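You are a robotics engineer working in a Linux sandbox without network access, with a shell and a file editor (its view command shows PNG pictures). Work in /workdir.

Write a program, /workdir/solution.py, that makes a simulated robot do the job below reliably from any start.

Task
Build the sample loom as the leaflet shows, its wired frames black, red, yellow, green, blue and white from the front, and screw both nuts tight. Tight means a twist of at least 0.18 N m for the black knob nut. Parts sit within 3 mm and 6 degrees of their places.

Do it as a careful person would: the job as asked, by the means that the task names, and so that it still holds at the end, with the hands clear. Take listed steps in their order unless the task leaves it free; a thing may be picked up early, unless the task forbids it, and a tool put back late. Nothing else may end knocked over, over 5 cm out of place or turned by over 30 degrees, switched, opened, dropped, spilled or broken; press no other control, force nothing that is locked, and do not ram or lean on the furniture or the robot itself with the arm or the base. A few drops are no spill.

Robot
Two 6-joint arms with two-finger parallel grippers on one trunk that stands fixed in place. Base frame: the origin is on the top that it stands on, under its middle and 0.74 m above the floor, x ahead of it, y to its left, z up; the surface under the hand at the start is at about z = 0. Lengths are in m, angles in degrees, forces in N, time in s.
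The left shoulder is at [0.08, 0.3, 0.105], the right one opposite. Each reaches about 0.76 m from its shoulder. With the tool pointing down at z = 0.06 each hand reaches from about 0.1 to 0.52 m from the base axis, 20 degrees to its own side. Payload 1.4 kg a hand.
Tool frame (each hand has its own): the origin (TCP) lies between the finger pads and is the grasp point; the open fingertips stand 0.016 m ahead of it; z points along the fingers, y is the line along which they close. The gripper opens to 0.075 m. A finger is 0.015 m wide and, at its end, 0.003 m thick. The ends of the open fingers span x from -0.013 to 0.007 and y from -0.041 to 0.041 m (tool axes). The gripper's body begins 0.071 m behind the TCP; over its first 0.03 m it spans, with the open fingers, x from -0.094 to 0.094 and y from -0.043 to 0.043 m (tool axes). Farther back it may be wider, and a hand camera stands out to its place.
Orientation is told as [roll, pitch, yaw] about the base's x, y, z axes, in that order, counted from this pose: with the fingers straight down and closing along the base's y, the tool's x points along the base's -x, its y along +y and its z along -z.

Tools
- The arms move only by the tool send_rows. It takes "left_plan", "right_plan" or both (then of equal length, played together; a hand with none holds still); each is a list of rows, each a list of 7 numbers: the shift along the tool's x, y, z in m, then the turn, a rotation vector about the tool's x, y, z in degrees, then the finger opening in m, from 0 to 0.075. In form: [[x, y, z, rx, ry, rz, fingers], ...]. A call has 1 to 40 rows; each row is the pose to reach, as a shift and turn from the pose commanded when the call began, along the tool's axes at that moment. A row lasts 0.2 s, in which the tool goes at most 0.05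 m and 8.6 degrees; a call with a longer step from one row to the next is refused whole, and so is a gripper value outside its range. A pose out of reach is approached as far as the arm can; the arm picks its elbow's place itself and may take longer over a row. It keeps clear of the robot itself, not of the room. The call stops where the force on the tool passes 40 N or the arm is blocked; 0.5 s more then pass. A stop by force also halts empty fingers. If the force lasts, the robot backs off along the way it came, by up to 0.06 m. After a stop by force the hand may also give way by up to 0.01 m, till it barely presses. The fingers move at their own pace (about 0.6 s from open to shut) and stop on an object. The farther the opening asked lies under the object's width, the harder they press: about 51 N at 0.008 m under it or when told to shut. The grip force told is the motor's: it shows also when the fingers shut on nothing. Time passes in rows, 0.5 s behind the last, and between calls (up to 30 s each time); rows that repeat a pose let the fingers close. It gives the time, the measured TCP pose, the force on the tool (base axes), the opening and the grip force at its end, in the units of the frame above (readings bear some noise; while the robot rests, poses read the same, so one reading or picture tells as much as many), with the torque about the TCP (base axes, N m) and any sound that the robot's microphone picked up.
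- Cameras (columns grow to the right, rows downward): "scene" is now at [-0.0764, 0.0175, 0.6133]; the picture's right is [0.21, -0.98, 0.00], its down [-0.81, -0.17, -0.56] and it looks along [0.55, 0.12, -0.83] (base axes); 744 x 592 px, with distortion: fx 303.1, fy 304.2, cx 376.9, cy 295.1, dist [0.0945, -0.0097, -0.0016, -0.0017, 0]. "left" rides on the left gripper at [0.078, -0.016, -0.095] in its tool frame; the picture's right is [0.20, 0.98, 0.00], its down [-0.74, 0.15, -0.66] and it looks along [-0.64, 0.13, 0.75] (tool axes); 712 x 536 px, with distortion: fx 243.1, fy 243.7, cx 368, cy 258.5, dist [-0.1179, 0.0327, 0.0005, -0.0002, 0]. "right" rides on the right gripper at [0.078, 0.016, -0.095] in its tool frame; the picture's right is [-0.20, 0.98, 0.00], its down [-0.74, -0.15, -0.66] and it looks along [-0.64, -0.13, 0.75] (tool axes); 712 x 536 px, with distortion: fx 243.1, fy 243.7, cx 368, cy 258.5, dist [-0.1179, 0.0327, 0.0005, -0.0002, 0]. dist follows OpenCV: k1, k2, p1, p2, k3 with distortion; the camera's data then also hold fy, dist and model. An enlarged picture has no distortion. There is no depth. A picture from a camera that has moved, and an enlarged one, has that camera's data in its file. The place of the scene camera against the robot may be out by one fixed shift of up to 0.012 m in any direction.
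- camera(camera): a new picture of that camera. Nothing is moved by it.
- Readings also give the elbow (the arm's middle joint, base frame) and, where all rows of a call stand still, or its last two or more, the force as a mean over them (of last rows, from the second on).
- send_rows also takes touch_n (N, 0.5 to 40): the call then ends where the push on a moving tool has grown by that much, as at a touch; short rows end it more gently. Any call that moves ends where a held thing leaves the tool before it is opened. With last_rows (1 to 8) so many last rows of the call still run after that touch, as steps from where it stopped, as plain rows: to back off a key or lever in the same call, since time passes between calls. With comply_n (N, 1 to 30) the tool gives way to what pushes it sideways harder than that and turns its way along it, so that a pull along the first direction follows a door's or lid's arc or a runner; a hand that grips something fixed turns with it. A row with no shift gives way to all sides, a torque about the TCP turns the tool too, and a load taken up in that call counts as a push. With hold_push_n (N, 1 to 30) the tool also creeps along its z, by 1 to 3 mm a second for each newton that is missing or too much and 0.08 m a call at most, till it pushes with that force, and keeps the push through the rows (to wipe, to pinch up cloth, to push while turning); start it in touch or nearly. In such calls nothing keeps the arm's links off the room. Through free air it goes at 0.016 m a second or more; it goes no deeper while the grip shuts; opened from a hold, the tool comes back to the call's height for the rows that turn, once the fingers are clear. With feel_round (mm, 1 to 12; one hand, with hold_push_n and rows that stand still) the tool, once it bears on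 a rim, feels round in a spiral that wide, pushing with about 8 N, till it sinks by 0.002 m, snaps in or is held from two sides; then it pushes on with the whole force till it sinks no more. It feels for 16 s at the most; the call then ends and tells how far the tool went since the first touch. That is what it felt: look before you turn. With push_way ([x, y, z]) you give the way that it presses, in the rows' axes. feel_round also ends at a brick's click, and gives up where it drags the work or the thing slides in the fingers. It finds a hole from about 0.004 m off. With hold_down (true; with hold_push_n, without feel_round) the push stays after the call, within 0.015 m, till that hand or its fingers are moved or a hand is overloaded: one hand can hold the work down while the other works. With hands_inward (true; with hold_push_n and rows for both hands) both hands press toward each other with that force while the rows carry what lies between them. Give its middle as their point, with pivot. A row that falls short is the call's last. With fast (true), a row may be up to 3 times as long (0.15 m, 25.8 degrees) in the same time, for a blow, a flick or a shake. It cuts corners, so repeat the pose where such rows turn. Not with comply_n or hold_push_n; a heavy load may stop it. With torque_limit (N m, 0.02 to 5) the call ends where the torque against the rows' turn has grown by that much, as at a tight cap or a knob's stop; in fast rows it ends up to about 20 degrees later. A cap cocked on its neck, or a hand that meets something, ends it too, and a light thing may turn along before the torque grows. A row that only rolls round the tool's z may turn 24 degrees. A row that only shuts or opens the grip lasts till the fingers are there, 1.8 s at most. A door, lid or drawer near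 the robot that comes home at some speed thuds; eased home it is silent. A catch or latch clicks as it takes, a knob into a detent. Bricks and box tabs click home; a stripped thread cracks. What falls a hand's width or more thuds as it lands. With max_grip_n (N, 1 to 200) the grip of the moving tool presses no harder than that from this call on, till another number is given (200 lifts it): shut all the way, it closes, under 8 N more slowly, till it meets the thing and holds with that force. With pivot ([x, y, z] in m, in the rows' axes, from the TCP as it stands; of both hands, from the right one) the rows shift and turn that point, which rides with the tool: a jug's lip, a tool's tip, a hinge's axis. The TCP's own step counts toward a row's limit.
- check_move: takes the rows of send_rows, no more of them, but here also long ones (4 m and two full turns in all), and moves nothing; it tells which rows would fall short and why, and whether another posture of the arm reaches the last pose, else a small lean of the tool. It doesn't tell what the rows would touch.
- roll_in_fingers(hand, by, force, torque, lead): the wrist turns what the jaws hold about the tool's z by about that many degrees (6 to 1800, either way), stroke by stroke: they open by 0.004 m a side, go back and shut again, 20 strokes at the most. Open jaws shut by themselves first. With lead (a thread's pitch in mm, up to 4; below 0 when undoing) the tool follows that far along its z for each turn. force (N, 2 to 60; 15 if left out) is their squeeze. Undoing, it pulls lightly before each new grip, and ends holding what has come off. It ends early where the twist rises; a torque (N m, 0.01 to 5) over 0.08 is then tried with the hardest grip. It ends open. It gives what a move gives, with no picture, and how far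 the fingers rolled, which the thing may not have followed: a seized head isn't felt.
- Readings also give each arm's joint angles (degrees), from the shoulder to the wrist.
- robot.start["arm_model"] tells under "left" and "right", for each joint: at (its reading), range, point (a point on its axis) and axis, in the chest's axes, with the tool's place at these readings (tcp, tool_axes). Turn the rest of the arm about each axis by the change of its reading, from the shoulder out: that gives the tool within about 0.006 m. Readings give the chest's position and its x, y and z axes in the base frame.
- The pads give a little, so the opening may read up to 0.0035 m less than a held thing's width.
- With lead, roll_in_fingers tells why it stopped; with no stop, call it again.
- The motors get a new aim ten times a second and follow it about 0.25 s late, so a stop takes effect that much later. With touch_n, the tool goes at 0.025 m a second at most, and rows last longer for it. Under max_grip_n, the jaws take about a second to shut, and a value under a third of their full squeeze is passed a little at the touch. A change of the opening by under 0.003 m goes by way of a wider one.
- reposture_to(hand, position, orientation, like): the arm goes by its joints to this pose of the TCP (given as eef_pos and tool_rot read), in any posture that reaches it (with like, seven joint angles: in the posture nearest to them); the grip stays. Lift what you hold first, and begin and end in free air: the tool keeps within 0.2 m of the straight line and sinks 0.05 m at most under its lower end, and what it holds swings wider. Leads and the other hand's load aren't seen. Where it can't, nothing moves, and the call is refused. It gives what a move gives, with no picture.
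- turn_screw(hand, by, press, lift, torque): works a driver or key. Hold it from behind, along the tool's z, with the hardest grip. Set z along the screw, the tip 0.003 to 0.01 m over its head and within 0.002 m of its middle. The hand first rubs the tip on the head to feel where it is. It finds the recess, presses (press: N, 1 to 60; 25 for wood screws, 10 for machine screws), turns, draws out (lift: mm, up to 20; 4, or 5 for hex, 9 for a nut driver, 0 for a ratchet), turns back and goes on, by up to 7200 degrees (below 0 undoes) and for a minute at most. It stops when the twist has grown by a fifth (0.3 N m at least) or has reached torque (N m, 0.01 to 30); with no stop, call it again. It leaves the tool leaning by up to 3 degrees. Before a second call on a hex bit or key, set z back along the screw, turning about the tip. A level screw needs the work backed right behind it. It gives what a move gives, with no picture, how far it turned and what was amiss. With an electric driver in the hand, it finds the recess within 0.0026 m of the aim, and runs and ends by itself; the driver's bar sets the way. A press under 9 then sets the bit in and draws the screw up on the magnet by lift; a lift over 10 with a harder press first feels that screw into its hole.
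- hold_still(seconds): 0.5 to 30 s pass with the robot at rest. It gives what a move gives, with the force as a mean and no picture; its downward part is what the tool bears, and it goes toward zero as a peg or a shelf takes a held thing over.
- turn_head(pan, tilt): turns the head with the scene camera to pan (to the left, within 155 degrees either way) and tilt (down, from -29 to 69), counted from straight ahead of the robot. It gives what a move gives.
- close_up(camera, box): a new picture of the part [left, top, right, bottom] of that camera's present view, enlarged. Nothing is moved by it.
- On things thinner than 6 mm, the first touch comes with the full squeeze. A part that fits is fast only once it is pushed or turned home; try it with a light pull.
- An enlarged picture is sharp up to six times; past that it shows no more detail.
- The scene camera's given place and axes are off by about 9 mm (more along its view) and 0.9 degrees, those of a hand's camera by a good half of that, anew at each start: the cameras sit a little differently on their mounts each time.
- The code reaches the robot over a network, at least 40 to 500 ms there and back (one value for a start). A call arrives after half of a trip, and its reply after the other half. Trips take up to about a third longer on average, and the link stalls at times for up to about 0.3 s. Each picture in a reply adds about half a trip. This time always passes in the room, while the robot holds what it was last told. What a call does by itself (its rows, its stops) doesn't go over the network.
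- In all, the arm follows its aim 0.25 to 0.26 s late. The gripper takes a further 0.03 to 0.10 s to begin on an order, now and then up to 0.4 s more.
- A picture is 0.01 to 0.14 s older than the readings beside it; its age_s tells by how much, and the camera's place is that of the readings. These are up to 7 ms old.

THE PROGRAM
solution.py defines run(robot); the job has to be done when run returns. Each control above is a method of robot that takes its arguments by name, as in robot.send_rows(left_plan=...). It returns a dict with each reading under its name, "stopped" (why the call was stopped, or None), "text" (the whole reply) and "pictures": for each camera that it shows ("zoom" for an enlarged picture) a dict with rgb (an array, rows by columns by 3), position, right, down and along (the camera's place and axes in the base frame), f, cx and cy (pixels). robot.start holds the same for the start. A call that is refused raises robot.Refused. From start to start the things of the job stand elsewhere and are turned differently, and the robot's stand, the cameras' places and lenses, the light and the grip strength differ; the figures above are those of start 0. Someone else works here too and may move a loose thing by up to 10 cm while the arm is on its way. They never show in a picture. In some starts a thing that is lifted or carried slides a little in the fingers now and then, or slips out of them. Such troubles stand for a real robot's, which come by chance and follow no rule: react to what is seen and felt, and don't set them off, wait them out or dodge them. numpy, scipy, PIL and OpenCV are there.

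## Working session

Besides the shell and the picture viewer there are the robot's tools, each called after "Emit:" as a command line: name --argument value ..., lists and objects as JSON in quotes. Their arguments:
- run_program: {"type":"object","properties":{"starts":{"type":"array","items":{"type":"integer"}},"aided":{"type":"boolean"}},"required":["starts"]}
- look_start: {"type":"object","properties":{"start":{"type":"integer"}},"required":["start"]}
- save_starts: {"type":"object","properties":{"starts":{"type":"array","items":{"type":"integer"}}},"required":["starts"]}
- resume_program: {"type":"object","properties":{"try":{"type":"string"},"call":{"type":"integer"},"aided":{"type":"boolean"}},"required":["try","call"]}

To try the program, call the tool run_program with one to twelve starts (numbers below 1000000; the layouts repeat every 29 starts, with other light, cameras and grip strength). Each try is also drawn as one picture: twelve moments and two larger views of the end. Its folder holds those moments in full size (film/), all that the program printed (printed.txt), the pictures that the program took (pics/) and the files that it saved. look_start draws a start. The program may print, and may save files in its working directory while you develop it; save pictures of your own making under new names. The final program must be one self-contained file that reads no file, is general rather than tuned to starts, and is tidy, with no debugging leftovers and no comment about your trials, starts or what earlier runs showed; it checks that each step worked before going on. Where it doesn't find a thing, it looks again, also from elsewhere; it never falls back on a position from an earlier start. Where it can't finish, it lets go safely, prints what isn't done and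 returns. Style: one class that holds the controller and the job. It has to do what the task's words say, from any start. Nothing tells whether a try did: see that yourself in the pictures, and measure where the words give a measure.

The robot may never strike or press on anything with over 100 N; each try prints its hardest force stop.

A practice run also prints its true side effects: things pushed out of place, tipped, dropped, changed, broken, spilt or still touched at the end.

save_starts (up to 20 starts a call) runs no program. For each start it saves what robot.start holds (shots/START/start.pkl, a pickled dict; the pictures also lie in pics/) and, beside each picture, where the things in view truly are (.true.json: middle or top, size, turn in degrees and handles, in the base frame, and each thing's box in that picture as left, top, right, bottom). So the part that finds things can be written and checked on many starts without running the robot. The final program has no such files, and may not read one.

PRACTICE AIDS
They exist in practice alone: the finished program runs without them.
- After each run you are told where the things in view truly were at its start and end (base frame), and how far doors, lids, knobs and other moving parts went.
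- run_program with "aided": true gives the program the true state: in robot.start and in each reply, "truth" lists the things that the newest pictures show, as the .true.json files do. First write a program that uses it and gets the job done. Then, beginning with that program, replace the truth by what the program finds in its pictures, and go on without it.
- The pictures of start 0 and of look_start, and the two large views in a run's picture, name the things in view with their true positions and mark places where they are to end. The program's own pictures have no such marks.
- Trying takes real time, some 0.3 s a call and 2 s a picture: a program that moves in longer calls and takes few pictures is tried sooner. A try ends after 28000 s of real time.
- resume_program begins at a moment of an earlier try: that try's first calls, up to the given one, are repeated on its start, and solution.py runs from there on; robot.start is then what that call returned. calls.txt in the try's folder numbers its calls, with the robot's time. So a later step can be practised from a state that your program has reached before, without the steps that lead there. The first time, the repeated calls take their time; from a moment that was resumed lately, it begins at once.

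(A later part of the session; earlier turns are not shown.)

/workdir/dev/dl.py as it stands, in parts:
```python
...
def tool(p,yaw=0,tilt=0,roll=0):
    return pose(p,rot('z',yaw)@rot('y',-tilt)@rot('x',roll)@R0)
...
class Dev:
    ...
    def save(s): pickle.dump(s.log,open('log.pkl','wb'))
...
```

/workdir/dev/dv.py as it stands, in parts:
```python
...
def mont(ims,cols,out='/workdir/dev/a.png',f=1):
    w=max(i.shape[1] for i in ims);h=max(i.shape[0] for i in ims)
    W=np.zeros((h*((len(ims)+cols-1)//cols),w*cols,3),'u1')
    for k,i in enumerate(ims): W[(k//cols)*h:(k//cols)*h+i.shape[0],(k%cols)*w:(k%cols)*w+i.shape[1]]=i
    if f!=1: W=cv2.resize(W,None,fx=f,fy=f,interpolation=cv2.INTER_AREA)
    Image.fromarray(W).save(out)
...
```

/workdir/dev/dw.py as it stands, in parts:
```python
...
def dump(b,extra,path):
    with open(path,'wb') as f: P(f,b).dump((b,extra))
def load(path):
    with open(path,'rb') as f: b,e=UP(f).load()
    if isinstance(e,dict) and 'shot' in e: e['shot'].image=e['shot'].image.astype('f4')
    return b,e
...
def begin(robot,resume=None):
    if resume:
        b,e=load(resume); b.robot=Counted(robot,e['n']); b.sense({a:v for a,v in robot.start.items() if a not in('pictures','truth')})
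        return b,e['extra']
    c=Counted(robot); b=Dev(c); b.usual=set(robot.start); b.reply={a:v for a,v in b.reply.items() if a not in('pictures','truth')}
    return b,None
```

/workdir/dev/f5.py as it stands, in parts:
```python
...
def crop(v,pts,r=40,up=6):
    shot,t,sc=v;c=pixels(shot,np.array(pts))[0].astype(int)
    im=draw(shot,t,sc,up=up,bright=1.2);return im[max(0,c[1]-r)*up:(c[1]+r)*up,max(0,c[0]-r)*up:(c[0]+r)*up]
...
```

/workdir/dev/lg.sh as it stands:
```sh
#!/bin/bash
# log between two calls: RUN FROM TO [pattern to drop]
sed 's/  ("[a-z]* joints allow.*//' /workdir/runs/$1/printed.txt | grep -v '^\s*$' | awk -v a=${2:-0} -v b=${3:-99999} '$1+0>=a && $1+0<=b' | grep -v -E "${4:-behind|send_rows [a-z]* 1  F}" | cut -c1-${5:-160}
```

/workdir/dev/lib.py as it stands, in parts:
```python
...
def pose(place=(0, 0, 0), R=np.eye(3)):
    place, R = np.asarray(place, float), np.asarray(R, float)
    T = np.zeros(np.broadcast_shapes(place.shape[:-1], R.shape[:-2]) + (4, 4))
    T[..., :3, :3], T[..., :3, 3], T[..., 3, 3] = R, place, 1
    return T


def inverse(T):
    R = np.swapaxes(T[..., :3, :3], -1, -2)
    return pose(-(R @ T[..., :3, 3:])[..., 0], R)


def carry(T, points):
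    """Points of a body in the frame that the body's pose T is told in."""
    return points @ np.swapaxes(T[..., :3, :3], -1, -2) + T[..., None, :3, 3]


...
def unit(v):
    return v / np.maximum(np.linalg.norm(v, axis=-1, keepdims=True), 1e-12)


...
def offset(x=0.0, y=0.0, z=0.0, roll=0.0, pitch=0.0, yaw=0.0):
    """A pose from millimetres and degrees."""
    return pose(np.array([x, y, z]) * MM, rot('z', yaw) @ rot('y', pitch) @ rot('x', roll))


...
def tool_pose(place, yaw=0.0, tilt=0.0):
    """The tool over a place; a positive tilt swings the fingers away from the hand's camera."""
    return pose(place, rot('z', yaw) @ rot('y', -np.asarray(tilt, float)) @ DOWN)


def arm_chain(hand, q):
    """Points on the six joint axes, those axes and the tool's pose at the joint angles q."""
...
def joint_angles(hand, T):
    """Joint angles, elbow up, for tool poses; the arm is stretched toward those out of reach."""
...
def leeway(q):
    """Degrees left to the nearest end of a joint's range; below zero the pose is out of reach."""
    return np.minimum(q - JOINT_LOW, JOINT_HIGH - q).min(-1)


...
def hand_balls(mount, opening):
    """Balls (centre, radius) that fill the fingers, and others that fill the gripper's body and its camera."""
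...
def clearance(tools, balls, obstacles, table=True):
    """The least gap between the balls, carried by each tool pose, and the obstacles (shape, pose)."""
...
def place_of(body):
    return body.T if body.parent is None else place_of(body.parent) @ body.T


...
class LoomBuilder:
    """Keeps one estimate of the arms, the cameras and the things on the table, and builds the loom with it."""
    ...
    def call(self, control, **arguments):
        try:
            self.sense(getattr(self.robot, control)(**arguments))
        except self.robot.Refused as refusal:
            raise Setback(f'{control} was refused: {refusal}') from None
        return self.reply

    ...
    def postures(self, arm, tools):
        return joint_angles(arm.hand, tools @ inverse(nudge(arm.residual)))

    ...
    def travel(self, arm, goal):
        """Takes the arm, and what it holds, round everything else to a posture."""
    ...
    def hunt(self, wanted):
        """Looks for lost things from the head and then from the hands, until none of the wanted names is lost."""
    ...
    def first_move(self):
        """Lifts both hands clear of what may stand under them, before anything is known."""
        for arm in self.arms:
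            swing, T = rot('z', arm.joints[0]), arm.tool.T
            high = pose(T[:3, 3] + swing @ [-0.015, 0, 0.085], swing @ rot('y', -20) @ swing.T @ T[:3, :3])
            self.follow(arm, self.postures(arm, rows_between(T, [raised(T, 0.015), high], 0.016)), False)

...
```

View /workdir/dev/a.png

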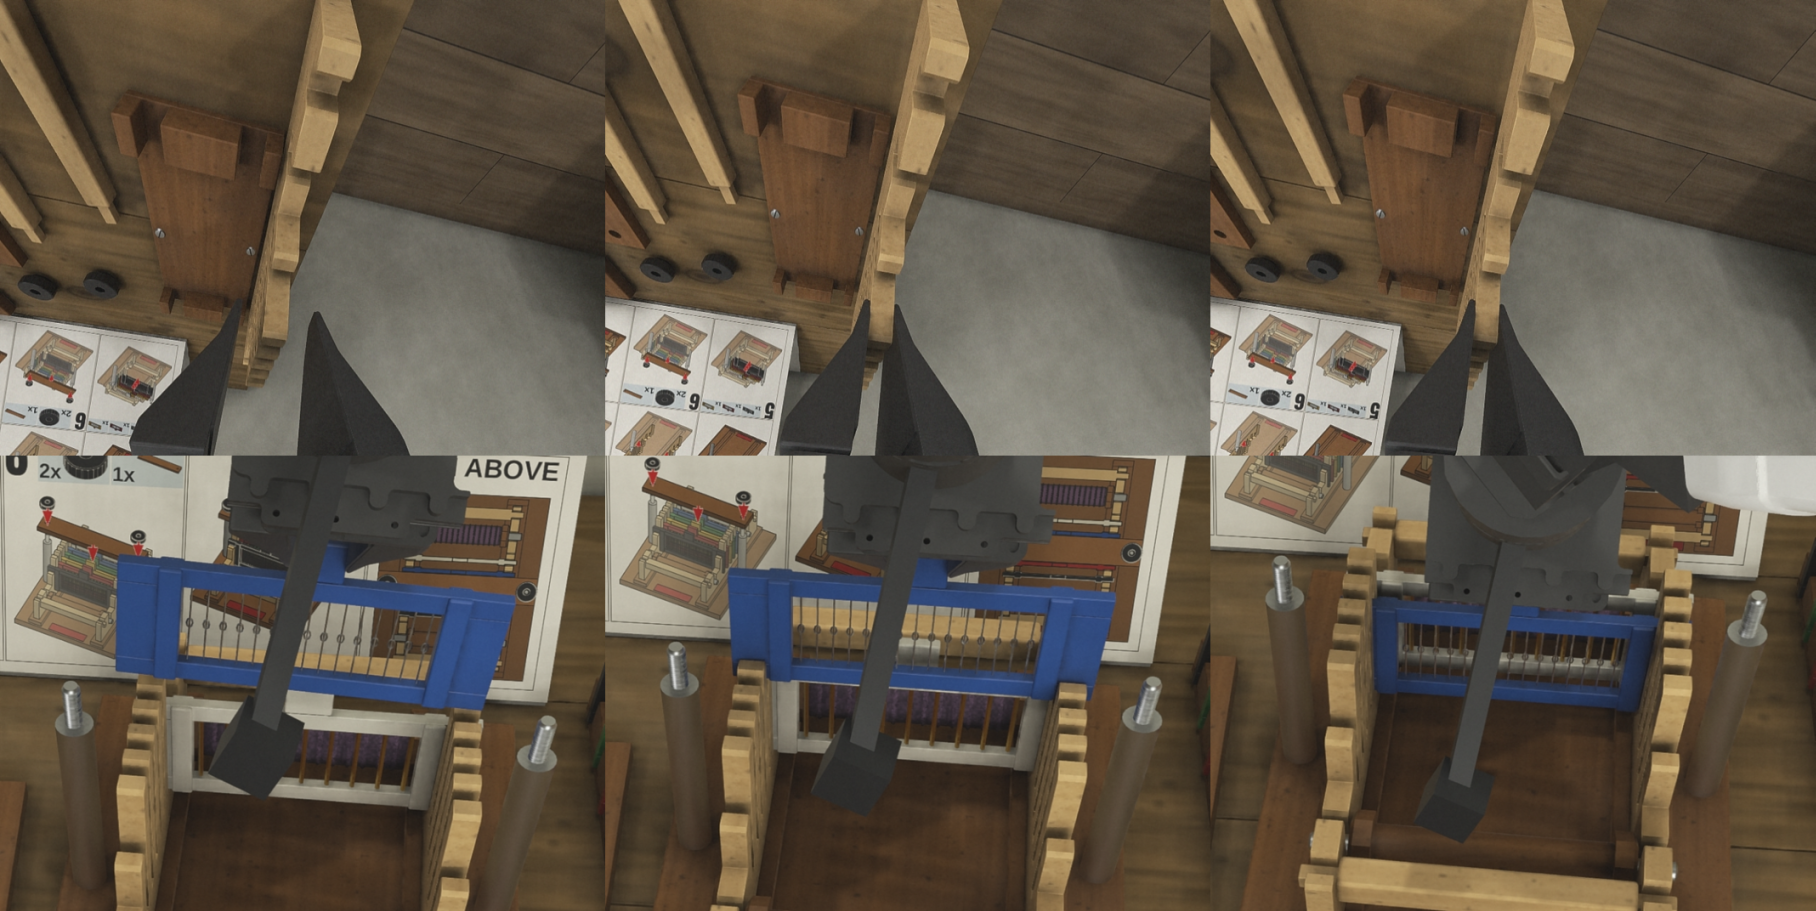

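```bash
cd /workdir && cat > dev/pc.py <<'E'
"""pc.py RUN call... : the pictures of those close_up calls"""
import sys; sys.path.insert(0,'/workdir/dev')
from dv import *
import glob
def files(run):
    fs=sorted(glob.glob(f'/workdir/runs/{run}/pics/*_zoom.png'),key=lambda f:int(f.split('/')[-1].split('_')[0]))
    calls=[int(l.split()[0]) for l in open(f'/workdir/runs/{run}/calls.txt') if 'close_up' in l]
    return dict(zip(calls[::-1],fs[::-1]))
if __name__=='__main__':
    ims=[]
    for a in sys.argv[1:]:
        if not a.isdigit(): F=files(a); continue
        n=min(F,key=lambda k:abs(k-int(a))); ims.append(cv2.resize(np.array(Image.open(F[n]).convert('RGB')),(712,536)))
    mont(ims,2 if len(ims)<=4 else 3,f=1 if len(ims)<=4 else 0.8)
E
python3 dev/pc.py 024_start97 76 80 83 024_start98 398 403 408
```

```text
(no output)
```

View /workdir/dev/a.png

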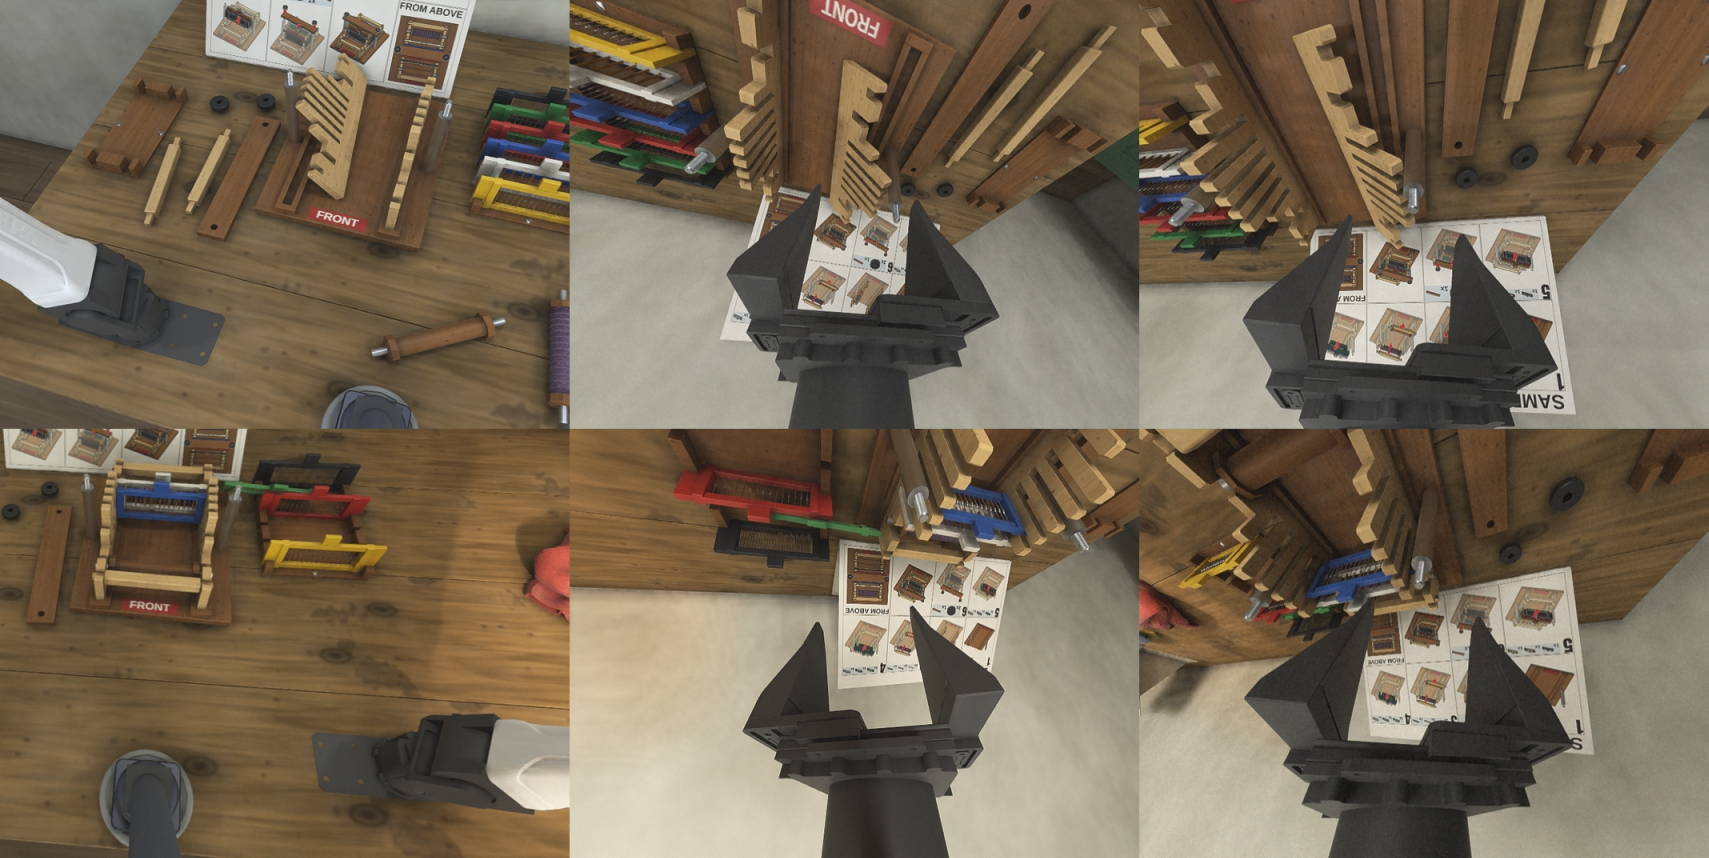

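```bash
cd /workdir && dev/lg.sh 024_start103 546 566 'behind' 150; dev/lg.sh 024_start104 504 522 'behind' 150; grep -m2 'out of reach' runs/024_start93/printed.txt | cut -c100-700; grep 'PICK cloth' runs/024_start93/printed.txt | cut -c1-150
```

```text
 546  761.6   see left rail OK score 0.59 sup 0.59 n 198  [0.1 -0.4 -0.3 | 0.02 -0.23 0.21] cpu 0.2
 547  762.8    . send_rows left 1  F [1.4, 0.3, 1.1] M [0.03, -0.02, 0.01] w 0.0639 0.1 
 547  762.8   settled [1.2 -0.8 0.1 | 0.16 -0.32 -0.41]
 548  764.5    . send_rows left 5  F [-10.9, 5.6, 9.0] M [-0.83, -1.22, -0.47] w 0.0636 0.1 
 549  764.5   see left rail OK score 0.57 sup 0.57 n 187  [0.1 -0.2 -0.4 | 0.04 0.20 -0.17] cpu 0.1
 550  766.0    . send_rows left 3  F [-11.8, 6.3, 9.7] M [-1.1, -1.4, -0.52] w 0.0632 0.0 
 551  767.2    . send_rows left 3  F [-12.1, 7.7, 9.7] M [-1.17, -1.47, -0.51] w 0.0632 0.1 
 552  768.4    . send_rows left 3  F [-14.7, 5.6, 11.0] M [-1.14, -1.52, -0.51] w 0.0632 0.0 
 553  769.6    . send_rows left 3  F [-12.5, 5.1, 9.9] M [-0.99, -1.26, -0.46] w 0.0634 0.1 
 554  770.9    . send_rows left 3  F [-17.2, 7.4, 12.5] M [-1.4, -1.92, -0.74] w 0.0634 0.0 
 555  772.1    . send_rows left 3  F [-7.0, 4.8, 8.4] M [-0.84, -0.84, -0.26] w 0.0636 0.0 
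 556  773.3    . send_rows left 3  F [-6.0, 5.1, 7.7] M [-0.83, -0.73, -0.19] w 0.0636 0.0 
 556  773.3   settled [5.3 11.8 14.4 | 3.79 -2.30 0.89]
 557  774.5    . send_rows left 1 {'max_grip_n': 200} F [-1.0, 0.1, 4.6] M [0.0, -0.03, 0.01] w 0.0 43.3 
 557  774.5 SETBACK rail the fingers did not close on it
 558  775.8    . send_rows left 1 {'max_grip_n': 200} F [1.1, -0.4, 1.7] M [0.01, 0.03, 0.0] w 0.0524 0.0 
 559  777.4    . send_rows left 5  F [0.6, 0.7, -2.1] M [0.02, -0.01, -0.02] w 0.0524 0.0 
 559  777.4 MARK s12_14
 560  786.0    . send_rows left 40  F [1.2, -1.8, -2.5] M [-0.03, 0.01, -0.01] w 0.0524 0.0 
 561  787.3    . send_rows left 3  F [1.1, -1.8, -2.1] M [0.04, 0.04, 0.02] w 0.0524 0.1 
 562  788.1    . reposture_to left   F [0.9, -1.6, -1.0] M [0.0, 0.01, 0.03] w 0.0524 0.2 
 565  788.1   find rail True [353.55 210.     5.97] 90.6
 565  788.1 PICK rail left cost 1.1 grip [ 0.    6.36 12.13] [-0.   -0.71 -0.71] [ 1. -0.  0.]
 566  799.9    . send_rows left 40  F [0.5, 0.6, 1.2] M [-0.02, 0.04, -0.02] w 0.0644 0.0 
 504  865.5   see left rail OK score 0.65 sup 0.66 n 199  [0.8 -1.0 -0.1 | -0.17 -0.01 -0.47] cpu 0.1
 504  865.5   settled [1.3 1.7 -0.0 | 0.08 -0.02 0.27]
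 505  868.2    . send_rows left 5  F [-13.7, 4.0, 10.3] M [-0.92, -1.36, -0.56] w 0.0636 0.2 
 506  868.2   see left rail OK score 0.56 sup 0.57 n 196  [-0.9 -1.0 -1.7 | 0.06 -0.05 0.10] cpu 0.1
 507  870.4    . send_rows left 4  F [-12.8, 3.9, 10.9] M [-0.86, -1.41, -0.53] w 0.0636 0.1 
 508  871.8    . send_rows left 3  F [-14.4, 5.3, 14.1] M [-1.22, -1.71, -0.69] w 0.0636 0.1 
 509  873.3    . send_rows left 3  F [-15.3, 5.2, 13.1] M [-1.33, -1.61, -0.66] w 0.0636 0.0 
 510  874.7    . send_rows left 3  F [-14.4, 6.2, 12.3] M [-1.23, -1.5, -0.63] w 0.0636 0.0 
 511  876.1    . send_rows left 3  F [-14.6, 5.1, 13.7] M [-1.23, -1.68, -0.69] w 0.0636 0.1 
 512  877.6    . send_rows left 3  F [-12.5, 5.7, 11.0] M [-1.18, -1.42, -0.53] w 0.0636 0.0 
 513  879.0    . send_rows left 3  F [-12.2, 6.9, 12.4] M [-1.23, -1.5, -0.61] w 0.0636 0.1 
 513  879.0   settled [4.9 13.0 15.7 | 4.48 -1.57 -0.92]
 514  880.4    . send_rows left 1 {'max_grip_n': 200} F [-1.4, 0.4, 6.3] M [-0.06, 0.0, -0.01] w 0.0 37.4 
 514  880.4 SETBACK rail the fingers did not close on it
 515  881.9    . send_rows left 1 {'max_grip_n': 200} F [-0.5, 1.5, 4.8] M [-0.12, -0.01, -0.01] w 0.0516 0.0 
 516  883.6    . send_rows left 4  F [0.4, 0.0, -0.9] M [0.0, 0.01, 0.01] w 0.0516 0.0 
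 516  883.6 MARK s12_14
 517  892.2    . send_rows left 39  F [0.6, -2.1, -2.3] M [0.02, -0.04, 0.01] w 0.0516 0.0 
 518  893.3    . reposture_to left   F [1.3, -0.8, -2.1] M [0.02, 0.03, 0.0] w 0.0516 0.1 
 521  893.3   find stand False  
 521  893.3   find rail True [333.03 297.67   5.97] -89.4
 521  893.3 PICK rail left cost 2.3 grip [ 0.    6.36 12.13] [-0.   -0.71 -0.71] [ 1. -0.  0.]
 522  906.0    . send_rows left 40  F [1.6, 0.0, 0.5] M [0.03, 0.02, 0.03] w 0.0495 0.0 
ut of reach, approached as far as the arm can', "row 4 (row 4: the arm would meet the robot's body; short by 0.007 m and 0.0 degrees)")
d out of reach, approached as far as the arm can', "row 3 (row 3: the arm would meet the robot's body; short by 0.005 m and 0.0 degrees)")
 161  326.3 PICK cloth left cost 0.2 grip [0.   2.33 9.03] [-0.   -0.26 -0.97] [ 1. -0.  0.]
 171  349.3 PICK cloth left cost 0.4 grip [0.   3.8  9.08] [-0.   -0.42 -0.91] [ 1. -0.  0.]
 180  365.6 PICK cloth left cost 0.6 grip [0.   2.33 9.03] [-0.   -0.26 -0.97] [ 1. -0.  0.]
 188  381.7 PICK cloth left cost 0.7 grip [-1.18  0.78  8.39] [ 0.14 -0.09 -0.99] [ 0.99 -0.    0.14]
 197  397.8 PICK cloth left cost 0.7 grip [0.   3.08 9.12] [-0.   -0.34 -0.94] [ 1. -0.  0.]
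 205  412.7 PICK cloth left cost 0.7 grip [-1.18  0.78  8.39] [ 0.14 -0.09 -0.99] [ 0.99 -0.    0.14]
 214  428.9 PICK cloth left cost 0.8 grip [0.   3.8  9.08] [-0.   -0.42 -0.91] [ 1. -0.  0.]
 226  447.7 PICK cloth right cost 0.8 grip [-0.   -3.08  9.12] [ 0.    0.34 -0.94] [-1.  0.  0.]
 239  488.2 PICK cloth right cost 0.8 grip [-1.26 -2.33  8.95] [ 0.13  0.26 -0.96] [-0.99  0.   -0.14]
```

```bash
cd /workdir && cat > dev/q6.py <<'E'
import sys; sys.path.insert(0,'/workdir/dev')
from dw import *
for run,n in (('024_start103',549),('024_start104',506)):
    f=sorted(glob.glob(f'/workdir/runs/{run}/dbg/{n:04d}_*.pkl'))[-1]
    b,e=load(f); arm=b.job.arm
    print(run,'lost',[x.name for x in b.lost],'tool',arm.tool.T[:3,3]*1000,arm.tool.T[:3,2],'cam',place_of(arm.camera)[:3,3]*1000,'mount',arm.camera.T[:3,3]*1000,'q',arm.joints)
    goal=place_of(b.job.part)@b.job.grip
    fi,ho=hand_balls(arm.camera.T,arm.opening)
    for T,nm in((arm.tool.T,'now'),(goal,'goal')):
        print(nm,'table %.1f'%(clearance(T[None],ho,[])[0]*1000),[(x.name,round(float(clearance(T[None],ho,[(x.shape,place_of(x))],False)[0]*1000))) for x in b.things if clearance(T[None],ho,[(x.shape,place_of(x))],False)[0]<0.04])
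    print([(x.name,(place_of(x)[:3,3]*1000).round().tolist()) for x in b.things if x.name in('stand','nut','foot','rail')])
E
python3 dev/q6.py; grep 'PICK rail' runs/024_start10[34]/printed.txt | cut -c1-190; python3 dev/pc.py 024_start103 546 549 024_start104 504 506
```

```text
024_start103 lost [] tool [353.09 208.07  33.38] [ 0.74 -0.   -0.68] cam [223.95 193.28  38.03] mount [ 84.48 -11.69 -98.2 ] q [-24.12 -15.25 149.81   0.58  17.35  19.15]
now table 18.6 [('base', 12), ('yellow', 40), ('red', 32), ('black', 26), ('side', 26), ('cloth', 31), ('rail', 17), ('bar', 33)]
goal table 9.0 [('base', 6), ('yellow', 34), ('red', 29), ('black', 25), ('side', 27), ('cloth', 25), ('rail', 17), ('bar', 30)]
[('foot', [60.0, 300.0, 0.0]), ('foot', [60.0, -300.0, 0.0]), ('rail', [353.0, 211.0, 6.0]), ('nut', [495.0, 273.0, 8.0]), ('nut', [442.0, 292.0, 8.0]), ('stand', [359.0, 395.0, -0.0])]
024_start104 lost ['stand'] tool [332.37 304.68  35.04] [ 0.68 -0.04 -0.73] cam [199.44 293.51  52.85] mount [  85.5   -14.97 -102.85] q [  3.3  -24.02 152.31   9.12  -4.47  -2.31]
now table 34.2 [('base', 12), ('red', 35), ('black', 29), ('side', 29), ('cloth', 38), ('rail', 31), ('bar', 34)]
goal table 24.8 [('base', 7), ('yellow', 35), ('red', 30), ('black', 27), ('side', 30), ('cloth', 30), ('rail', 27), ('bar', 29)]
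[('foot', [60.0, 300.0, 0.0]), ('foot', [60.0, -300.0, 0.0]), ('rail', [331.0, 309.0, 6.0]), ('nut', [476.0, 367.0, 8.0]), ('nut', [252.0, 374.0, 8.0])]
runs/024_start103/printed.txt: 539  736.6 PICK rail left cost 1.1 grip [ 0.    6.36 12.13] [-0.   -0.71 -0.71] [ 1. -0.  0.]
runs/024_start103/printed.txt: 565  788.1 PICK rail left cost 1.1 grip [ 0.    6.36 12.13] [-0.   -0.71 -0.71] [ 1. -0.  0.]
runs/024_start104/printed.txt: 501  855.8 PICK rail left cost 1.8 grip [ 0.    5.79 12.68] [-0.   -0.64 -0.77] [ 1. -0.  0.]
runs/024_start104/printed.txt: 521  893.3 PICK rail left cost 2.3 grip [ 0.    6.36 12.13] [-0.   -0.71 -0.71] [ 1. -0.  0.]
```

View /workdir/dev/a.png

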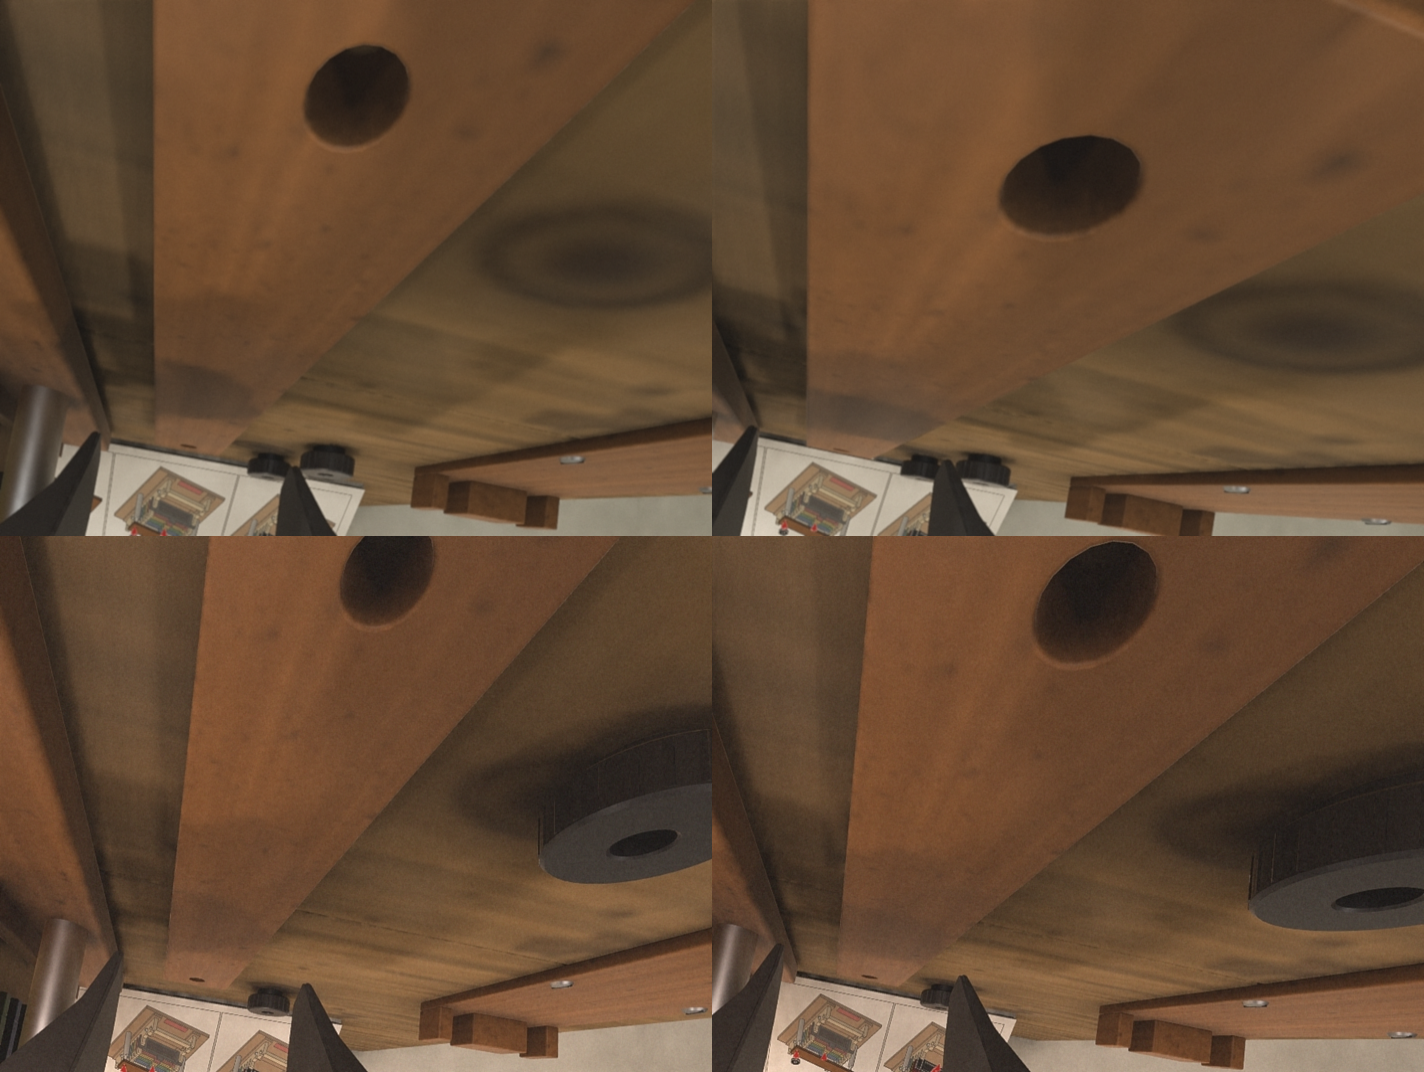

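```bash
cd /workdir && cat > dev/q6.py <<'E'
import sys; sys.path.insert(0,'/workdir/dev')
from dw import *
for run,n,F,M in (('024_start103',549,[-10.9,5.6,9.0],[-.83,-1.22,-.47]),('024_start104',506,[-13.7,4,10.3],[-.92,-1.36,-.56])):
    f=sorted(glob.glob(f'/workdir/runs/{run}/dbg/{n:04d}_*.pkl'))[-1]
    b,e=load(f); arm=b.job.arm; F=np.array(F); M=np.array(M); T=arm.tool.T
    r=np.cross(F,M)/(F@F)
    for lam in np.arange(-0.03,0.061,0.015):
        p=T[:3,3]+r+lam*unit(F); print('  tool',carry(inverse(T),p[None])[0]*1000,'base',carry(inverse(b.base.T),p[None])[0]*1000)
    print('force in tool',F@T[:3,:3])
    for z in (110,120,131,143,155): print(' post axis',z,carry(inverse(T)@b.base.T,np.array([[0,101,z]])*MM)[0]*1000)
E
python3 dev/q6.py; python3 - <<'E'
from PIL import Image
a=Image.open('/workdir/start0/pics/000_left.png').convert('RGB').crop((130,230,620,536)).resize((980,612),Image.LANCZOS)
import numpy as np
a=Image.fromarray((255*(np.array(a)/255)**0.55).astype('u1')); a.save('/workdir/dev/a.png')
E
```

```text
  tool [-80.43 -68.74   2.06] base [36.46 93.47 93.26]
  tool [-79.91 -63.22 -11.88] base [ 25.52  98.7  102.1 ]
  tool [-79.39 -57.7  -25.82] base [ 14.59 103.93 110.93]
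  tool [-78.87 -52.18 -39.76] base [  3.65 109.16 119.77]
  tool [-78.34 -46.66 -53.69] base [ -7.28 114.39 128.6 ]
  tool [-77.82 -41.14 -67.63] base [-18.22 119.62 137.44]
  tool [-77.3  -35.62 -81.57] base [-29.16 124.85 146.27]
force in tool [  0.53   5.59 -14.13]
 post axis 110 [-68.73 -59.84 -36.02]
 post axis 120 [-76.12 -60.14 -42.76]
 post axis 131 [-84.24 -60.48 -50.17]
 post axis 143 [-93.1  -60.84 -58.25]
 post axis 155 [-101.97  -61.2   -66.33]
  tool [-81.88 -62.25   4.09] base [30.51 94.66 89.92]
  tool [-79.28 -59.39 -10.4 ] base [18.75 97.95 98.64]
  tool [-76.68 -56.53 -24.9 ] base [  7.   101.23 107.35]
  tool [-74.08 -53.68 -39.39] base [ -4.76 104.51 116.06]
  tool [-71.48 -50.82 -53.89] base [-16.52 107.8  124.78]
  tool [-68.87 -47.96 -68.38] base [-28.28 111.08 133.49]
  tool [-66.27 -45.11 -82.87] base [-40.04 114.36 142.21]
force in tool [  3.05   3.35 -17.01]
 post axis 110 [-73.38 -56.95 -31.6 ]
 post axis 120 [-80.21 -57.23 -38.9 ]
 post axis 131 [-87.73 -57.54 -46.92]
 post axis 143 [-95.93 -57.88 -55.67]
 post axis 155 [-104.13  -58.22  -64.43]
```

View /workdir/dev/a.png

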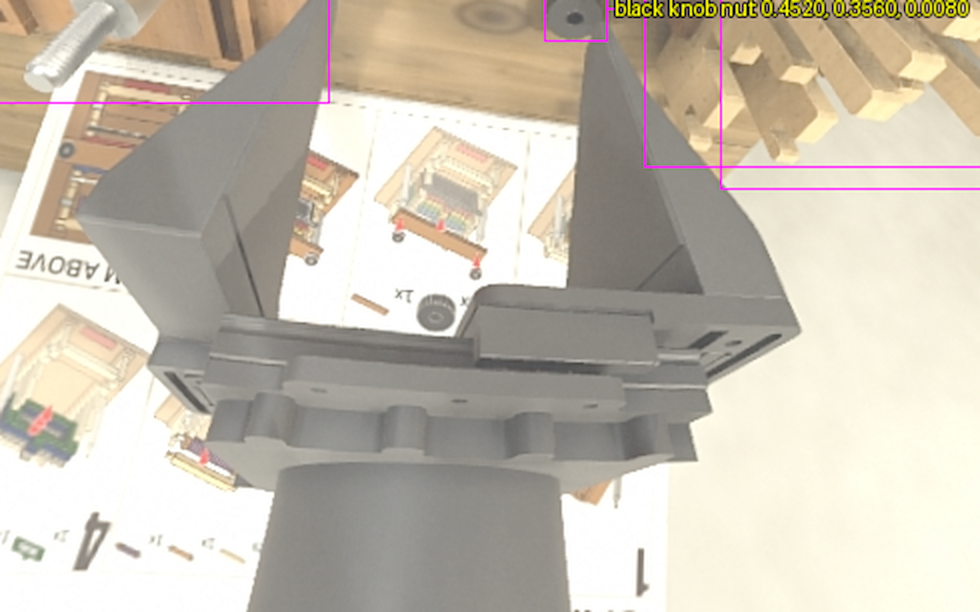

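```bash
cd /workdir && cat > dev/q7.py <<'E'
import sys; sys.path.insert(0,'/workdir/dev')
from dw import *
st=pickle.load(open('/workdir/shots/0/start.pkl','rb'))
b=LoomBuilder(SimpleNamespace(start=st)); arm=b.arms[0]; L=b.lenses['left']
for px in ((800,328),(783,296),(480,287),(150,365),(155,340),(80,212),(206,440),(695,460)):
    u=np.array(px)/2+[130,230]
    K=np.array([[L.focal[0],0,L.centre[0]],[0,L.focal[1],L.centre[1]],[0,0,1]])
    d=np.r_[cv2.undistortPoints(u[None,None].astype('f8'),K,np.array(L.dist))[0,0],1]
    C=arm.camera.T; w=C[:3,:3]@d
    print(px,[((C[:3,3]+w*(x*MM-C[0,3])/w[0])*1000).round().tolist() for x in (14,8,-10)])
# refused postures
import re
fs=sorted(glob.glob('/workdir/runs/024_start93/state_s3_*.pkl'),key=lambda f:int(f.split('_')[-1][:-4]))
for run,f in (('93',fs[-1]),('7',sorted(glob.glob('/workdir/runs/023_start7/state_s13_*.pkl'))[-1])):
  b,e=load(f)
  for arm in b.arms:
    for q in arm.shunned:
        pts,_,T=arm_chain(arm.hand,q); fi,ho=hand_balls(arm.camera.T,0.04)
        mast=[(b.kit['mast'],pose())]
        print(run,arm.hand,q.round(),'tcp',(T[:3,3]*1000).round(),'z',T[:3,2],'x',T[:3,0],'wrist',(pts[4]*1000).round(),'kn',(pts[3]*1000).round(),'mast %.0f %.0f'%(clearance(T[None],fi,mast,False)[0]*1000,clearance(T[None],ho,mast,False)[0]*1000))
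E
python3 dev/q7.py; grep 'settled' -B12 runs/024_start93/printed.txt | grep -A14 ' 239 ' | head -3; python3 -c "
import pickle; st=pickle.load(open('/workdir/shots/0/start.pkl','rb')); print([k for k in st]); print({k:v for k,v in st['arm_model'].items() if k not in('left','right')})"
```

```text
(800, 328) [[14.0, 54.0, -73.0], [8.0, 59.0, -70.0], [-10.0, 76.0, -63.0]]
(783, 296) [[14.0, 53.0, -67.0], [8.0, 59.0, -65.0], [-10.0, 76.0, -56.0]]
(480, 287) [[14.0, 1.0, -69.0], [8.0, 3.0, -66.0], [-10.0, 6.0, -58.0]]
(150, 365) [[14.0, -38.0, -83.0], [8.0, -41.0, -82.0], [-10.0, -48.0, -77.0]]
(155, 340) [[14.0, -39.0, -80.0], [8.0, -41.0, -79.0], [-10.0, -49.0, -74.0]]
(80, 212) [[14.0, -57.0, -65.0], [8.0, -61.0, -62.0], [-10.0, -73.0, -53.0]]
(206, 440) [[14.0, -29.0, -90.0], [8.0, -31.0, -89.0], [-10.0, -35.0, -86.0]]
(695, 460) [[14.0, 29.0, -89.0], [8.0, 33.0, -89.0], [-10.0, 43.0, -86.0]]
93 left [-82.  -1. 121.  46. -10.  -6.] tcp [76. 26. 57.] z [-0.13 -0.26 -0.96] x [-0.04  0.96 -0.26] wrist [100.  27. 228.] kn [ 97.  45. 300.] mast 17 28
93 left [-81. -10. 130.  36. -11.  -5.] tcp [75. 28. 57.] z [-0.13 -0.41 -0.9 ] x [-0.06  0.91 -0.41] wrist [ 99.  57. 225.] kn [ 94.  86. 293.] mast 16 28
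93 left [-71.   5. 122.  45. -28. -13.] tcp [82. 27. 39.] z [-0.4  -0.27 -0.88] x [-0.11  0.96 -0.24] wrist [153.  29. 195.] kn [150.  38. 269.] mast 20 60
93 left [-83.   9. 112.  55.  -9.  -6.] tcp [75. 25. 52.] z [-0.14 -0.09 -0.99] x [-0.02  1.   -0.09] wrist [100.  -4. 219.] kn [ 99.   1. 293.] mast 16 27
93 left [-75.  -3. 125.  42. -20.  -9.] tcp [82. 28. 55.] z [-0.26 -0.35 -0.9 ] x [-0.11  0.94 -0.33] wrist [130.  44. 219.] kn [124.  65. 290.] mast 21 46
93 left [-73.  14. 111.  58. -25. -16.] tcp [82. 26. 43.] z [-0.42 -0.09 -0.9 ] x [-0.04  1.   -0.08] wrist [153.  -3. 197.] kn [154.  -6. 271.] mast 20 65
93 left [-70.  -2. 133.  31. -30.  -9.] tcp [76. 27. 27.] z [-0.38 -0.42 -0.83] x [-0.18  0.91 -0.38] wrist [147.  57. 181.] kn [139.  79. 252.] mast 9 49
93 left [-70.  -2. 133.  31. -30.  -9.] tcp [76. 27. 27.] z [-0.38 -0.42 -0.83] x [-0.18  0.91 -0.38] wrist [146.  57. 181.] kn [139.  79. 252.] mast 9 49
93 right [ 78.   7. 117.  38.  20.   7.] tcp [77. 20. 43.] z [-0.27  0.34 -0.9 ] x [-0.09 -0.94 -0.33] wrist [126.   4. 207.] kn [122. -17. 278.] mast 16 39
7 right [ 79.  54.  47.  65. -37. -69.] tcp [225. 205.  41.] z [ 0.63  0.08 -0.78] x [-0.77 -0.06 -0.63] wrist [154. 195. 198.] kn [151. 178. 270.] mast 1000 1000
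7 right [ 79.  54.  47.  65. -37. -70.] tcp [225. 207.  42.] z [ 0.63  0.08 -0.77] x [-0.77 -0.05 -0.64] wrist [153. 196. 199.] kn [150. 178. 270.] mast 1000 1000
 239  488.2    . send_rows right 5  F [-0.9, 0.7, -0.9] M [-0.01, -0.03, -0.03] w 0.047 0.1 
 239  488.2       behind [-0.3  -0.7  -0.51  0.32  0.26  0.2 ]
 239  488.2 MARK s3_13
['stopped', 'text', 't', 'left_eef_pos', 'left_tool_rot', 'left_wrist_force', 'left_ft_torque', 'left_grip_width', 'left_gripper_force', 'left_joint angles', 'left_elbow', 'right_eef_pos', 'right_tool_rot', 'right_wrist_force', 'right_ft_torque', 'right_grip_width', 'right_gripper_force', 'right_joint angles', 'right_elbow', 'chest position', 'chest axes', 'head pan, tilt', 'pictures', 'arm_model']
{}
```

```bash
cd /workdir && cat > solution.py <<'E'
import sys; sys.path.insert(0,'/workdir/dev')
from dw import *
def run(robot):
    b,k=begin(robot,None)
    b.first_move(); b.hunt(('base','full rack','side'))
    arm=b.arms[0]; b.travel(arm,b.postures(arm,tool_pose([0.17,0.05,0.16],-70,10)))
    rng=np.random.default_rng(1); out=[]
    while len(out)<500:
        r,a=rng.uniform(0.06,0.135),rng.uniform(-60,100)
        T=pose([r*np.cos(a*DEG),r*np.sin(a*DEG),rng.uniform(0.008,0.06)])@offset(yaw=rng.uniform(-150,30))@offset(roll=rng.uniform(-30,30))@tool_pose([0,0,0],0,rng.uniform(-15,45))
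        if leeway(joint_angles('left',T))<6: continue
        far=pose(unit(T[:3,3]*[1,1,0])*0.07+[0,0,0.04])@T
        s=gap(arm.aim,np.array([far,T])); rep=robot.check_move(left_plan=np.c_[s[:,:3],s[:,3:]/DEG,[0.045]*2].tolist())
        out.append((T,rep['text']))
        if len(out)<6: print({k:v for k,v in rep.items() if k!='pictures'})
    pickle.dump(out,open('probe.pkl','wb'))
    print('\n'*40+' '*3000)
E
```

```text
(no output)
```

Emit:
run_program --starts '[0]'

```text
start 0: the program ran to its end; ended at 102 s after 512 calls; force stops 0; side effects: none; picture: runs/025_start0/film.png
truly, at the start (base frame, m): loom base middle [0.391, 0.103, 0.078], turned -90.0 degrees; loom side frame middle [0.355, 0.474, 0.064], turned -90.0 degrees; loom side frame middle [0.355, 0.422, 0.064], turned -90.0 degrees; red heddle shaft middle [0.457, -0.142, 0.047], turned -90.0 degrees; yellow heddle shaft middle [0.352, -0.142, 0.047], turned -90.0 degrees; green heddle shaft middle [0.492, -0.142, 0.047], turned -90.0 degrees; blue heddle shaft middle [0.422, -0.142, 0.047], turned -90.0 degrees; black reed middle [0.527, -0.142, 0.047], turned -90.0 degrees; white raddle middle [0.387, -0.142, 0.047], turned -90.0 degrees; purple warp beam middle [0.3, -0.16, 0.016], turned -89.0 degrees; bare cloth beam middle [0.165, -0.063, 0.016], turned 120.0 degrees; cross bar middle [0.305, 0.316, 0.008], turned 0.0 degrees; cross bar middle [0.22, 0.369, 0.008], turned -178.0 degrees; top rail middle [0.331, 0.264, 0.006], turned 0.0 degrees; black knob nut middle [0.398, 0.363, 0.008], turned -113.0 degrees; black knob nut middle [0.452, 0.356, 0.008], turned -70.0 degrees
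truly, at the end (base frame, m): loom base middle [0.391, 0.103, 0.078], turned -90.0 degrees; loom side frame middle [0.355, 0.474, 0.064], turned -90.0 degrees; loom side frame middle [0.355, 0.422, 0.064], turned -90.0 degrees; red heddle shaft middle [0.457, -0.142, 0.047], turned -90.0 degrees; yellow heddle shaft middle [0.352, -0.142, 0.047], turned -90.0 degrees; green heddle shaft middle [0.492, -0.142, 0.047], turned -90.0 degrees; blue heddle shaft middle [0.422, -0.142, 0.047], turned -90.0 degrees; black reed middle [0.527, -0.142, 0.047], turned -90.0 degrees; white raddle middle [0.387, -0.142, 0.047], turned -90.0 degrees; purple warp beam middle [0.3, -0.16, 0.016], turned -89.0 degrees; bare cloth beam middle [0.165, -0.063, 0.016], turned 120.0 degrees; cross bar middle [0.305, 0.316, 0.008], turned 0.0 degrees; cross bar middle [0.22, 0.369, 0.008], turned -178.0 degrees; top rail middle [0.331, 0.264, 0.006], turned 0.0 degrees; black knob nut middle [0.398, 0.363, 0.008], turned -113.0 degrees; black knob nut middle [0.452, 0.356, 0.008], turned -70.0 degrees
```

```bash
cd /workdir && cat > dev/q8.py <<'E'
import sys; sys.path.insert(0,'/workdir/dev')
from dw import *
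import re,collections
out=pickle.load(open('/workdir/runs/025_start0/probe.pkl','rb'))
print(collections.Counter(re.sub(r'[-\d.]+','#',t)[:230] for _,t in out).most_common(6))
T=np.array([t for t,_ in out]); bad=np.array(["body" in t for _,t in out]); r1=np.array(["row 1" in t for _,t in out]); print(bad.sum(),r1.sum())
b,_=load(sorted(glob.glob('/workdir/runs/024_start93/state_s3_*.pkl'))[0])
fi,ho=hand_balls(b.arms[0].camera.T,0.045); mast=[(b.kit['mast'],pose())]
def best(v,name):
    ts=np.sort(v); e=[((v<t)!=bad).sum() for t in ts]; k=int(np.argmin(e)); print(name,'err',e[k],'thr %.0f'%(ts[k]*1000),'max bad %.0f'%(v[bad].max()*1000),'min good %.0f'%(v[~bad].min()*1000))
best(clearance(T,fi,mast,False),'fingers'); best(clearance(T,ho,mast,False),'housing'); best(clearance(T,np.vstack([fi,ho]),mast,False),'both')
for nm,B in(('f',fi),('all',np.vstack([fi,ho]))):
  P=carry(T,B[:,:3])
  best((np.hypot(P[...,0],P[...,1])-B[:,3]).min(1),'vertical axis '+nm)
  for x in(0,-.01,-.02):
    for z in(0.0,0.03,0.06,.105): best((np.linalg.norm(P-[x,0,z],axis=-1)-B[:,3]).min(1),f'sphere {nm} {x} {z}')
E
python3 dev/q8.py
```

```text
[('every row is in reach', 141), ("left hand would fall short: row # (row #: the arm would meet the robot's body; short by # m and # degrees; no clear posture reaches the last pose from here; it does with the tool turned by [#, #, #] degrees about the base axes)", 136), ("left hand would fall short: row # (row #: the arm would meet the robot's body; short by # m and # degrees; no clear posture reaches the last pose from here)", 113), ("left hand would fall short: row #, # (row #: the arm would meet the robot's body; short by # m and # degrees; no clear posture reaches the last pose from here; it does with the tool turned by [#, #, #] degrees about the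 base axes)", 42), ("left hand would fall short: row #, # (row #: the arm would meet the robot's body; short by # m and # degrees; no clear posture reaches the last pose from here)", 20), ('left hand would fall short: row # (row #: joint # at its end (# is at the shoulder); short by # m and # degrees; another posture of the arm reaches the last pose)', 14)]
335 106
fingers err 110 thr 14 max bad 1000 min good -6
housing err 122 thr 20 max bad 1000 min good -36
both err 103 thr 7 max bad 1000 min good -36
vertical axis f err 95 thr 60 max bad 114 min good 29
sphere f 0 0.0 err 121 thr 82 max bad 123 min good 46
sphere f 0 0.03 err 111 thr 68 max bad 115 min good 39
sphere f 0 0.06 err 101 thr 61 max bad 116 min good 37
sphere f 0 0.105 err 111 thr 61 max bad 118 min good 33
sphere f -0.01 0.0 err 115 thr 95 max bad 131 min good 53
sphere f -0.01 0.03 err 105 thr 75 max bad 123 min good 44
sphere f -0.01 0.06 err 98 thr 71 max bad 118 min good 41
sphere f -0.01 0.105 err 110 thr 70 max bad 123 min good 37
sphere f -0.02 0.0 err 104 thr 99 max bad 141 min good 60
sphere f -0.02 0.03 err 94 thr 85 max bad 132 min good 50
sphere f -0.02 0.06 err 93 thr 79 max bad 123 min good 46
sphere f -0.02 0.105 err 108 thr 78 max bad 129 min good 43
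vertical axis all err 113 thr 49 max bad 110 min good -6
sphere all 0 0.0 err 115 thr 81 max bad 123 min good 46
sphere all 0 0.03 err 102 thr 68 max bad 115 min good 39
sphere all 0 0.06 err 88 thr 59 max bad 116 min good 35
sphere all 0 0.105 err 109 thr 55 max bad 118 min good 14
sphere all -0.01 0.0 err 111 thr 86 max bad 130 min good 53
sphere all -0.01 0.03 err 95 thr 71 max bad 117 min good 44
sphere all -0.01 0.06 err 88 thr 66 max bad 118 min good 41
sphere all -0.01 0.105 err 112 thr 58 max bad 123 min good 8
sphere all -0.02 0.0 err 102 thr 98 max bad 132 min good 60
sphere all -0.02 0.03 err 88 thr 84 max bad 122 min good 50
sphere all -0.02 0.06 err 92 thr 78 max bad 121 min good 43
sphere all -0.02 0.105 err 114 thr 68 max bad 129 min good 5
```

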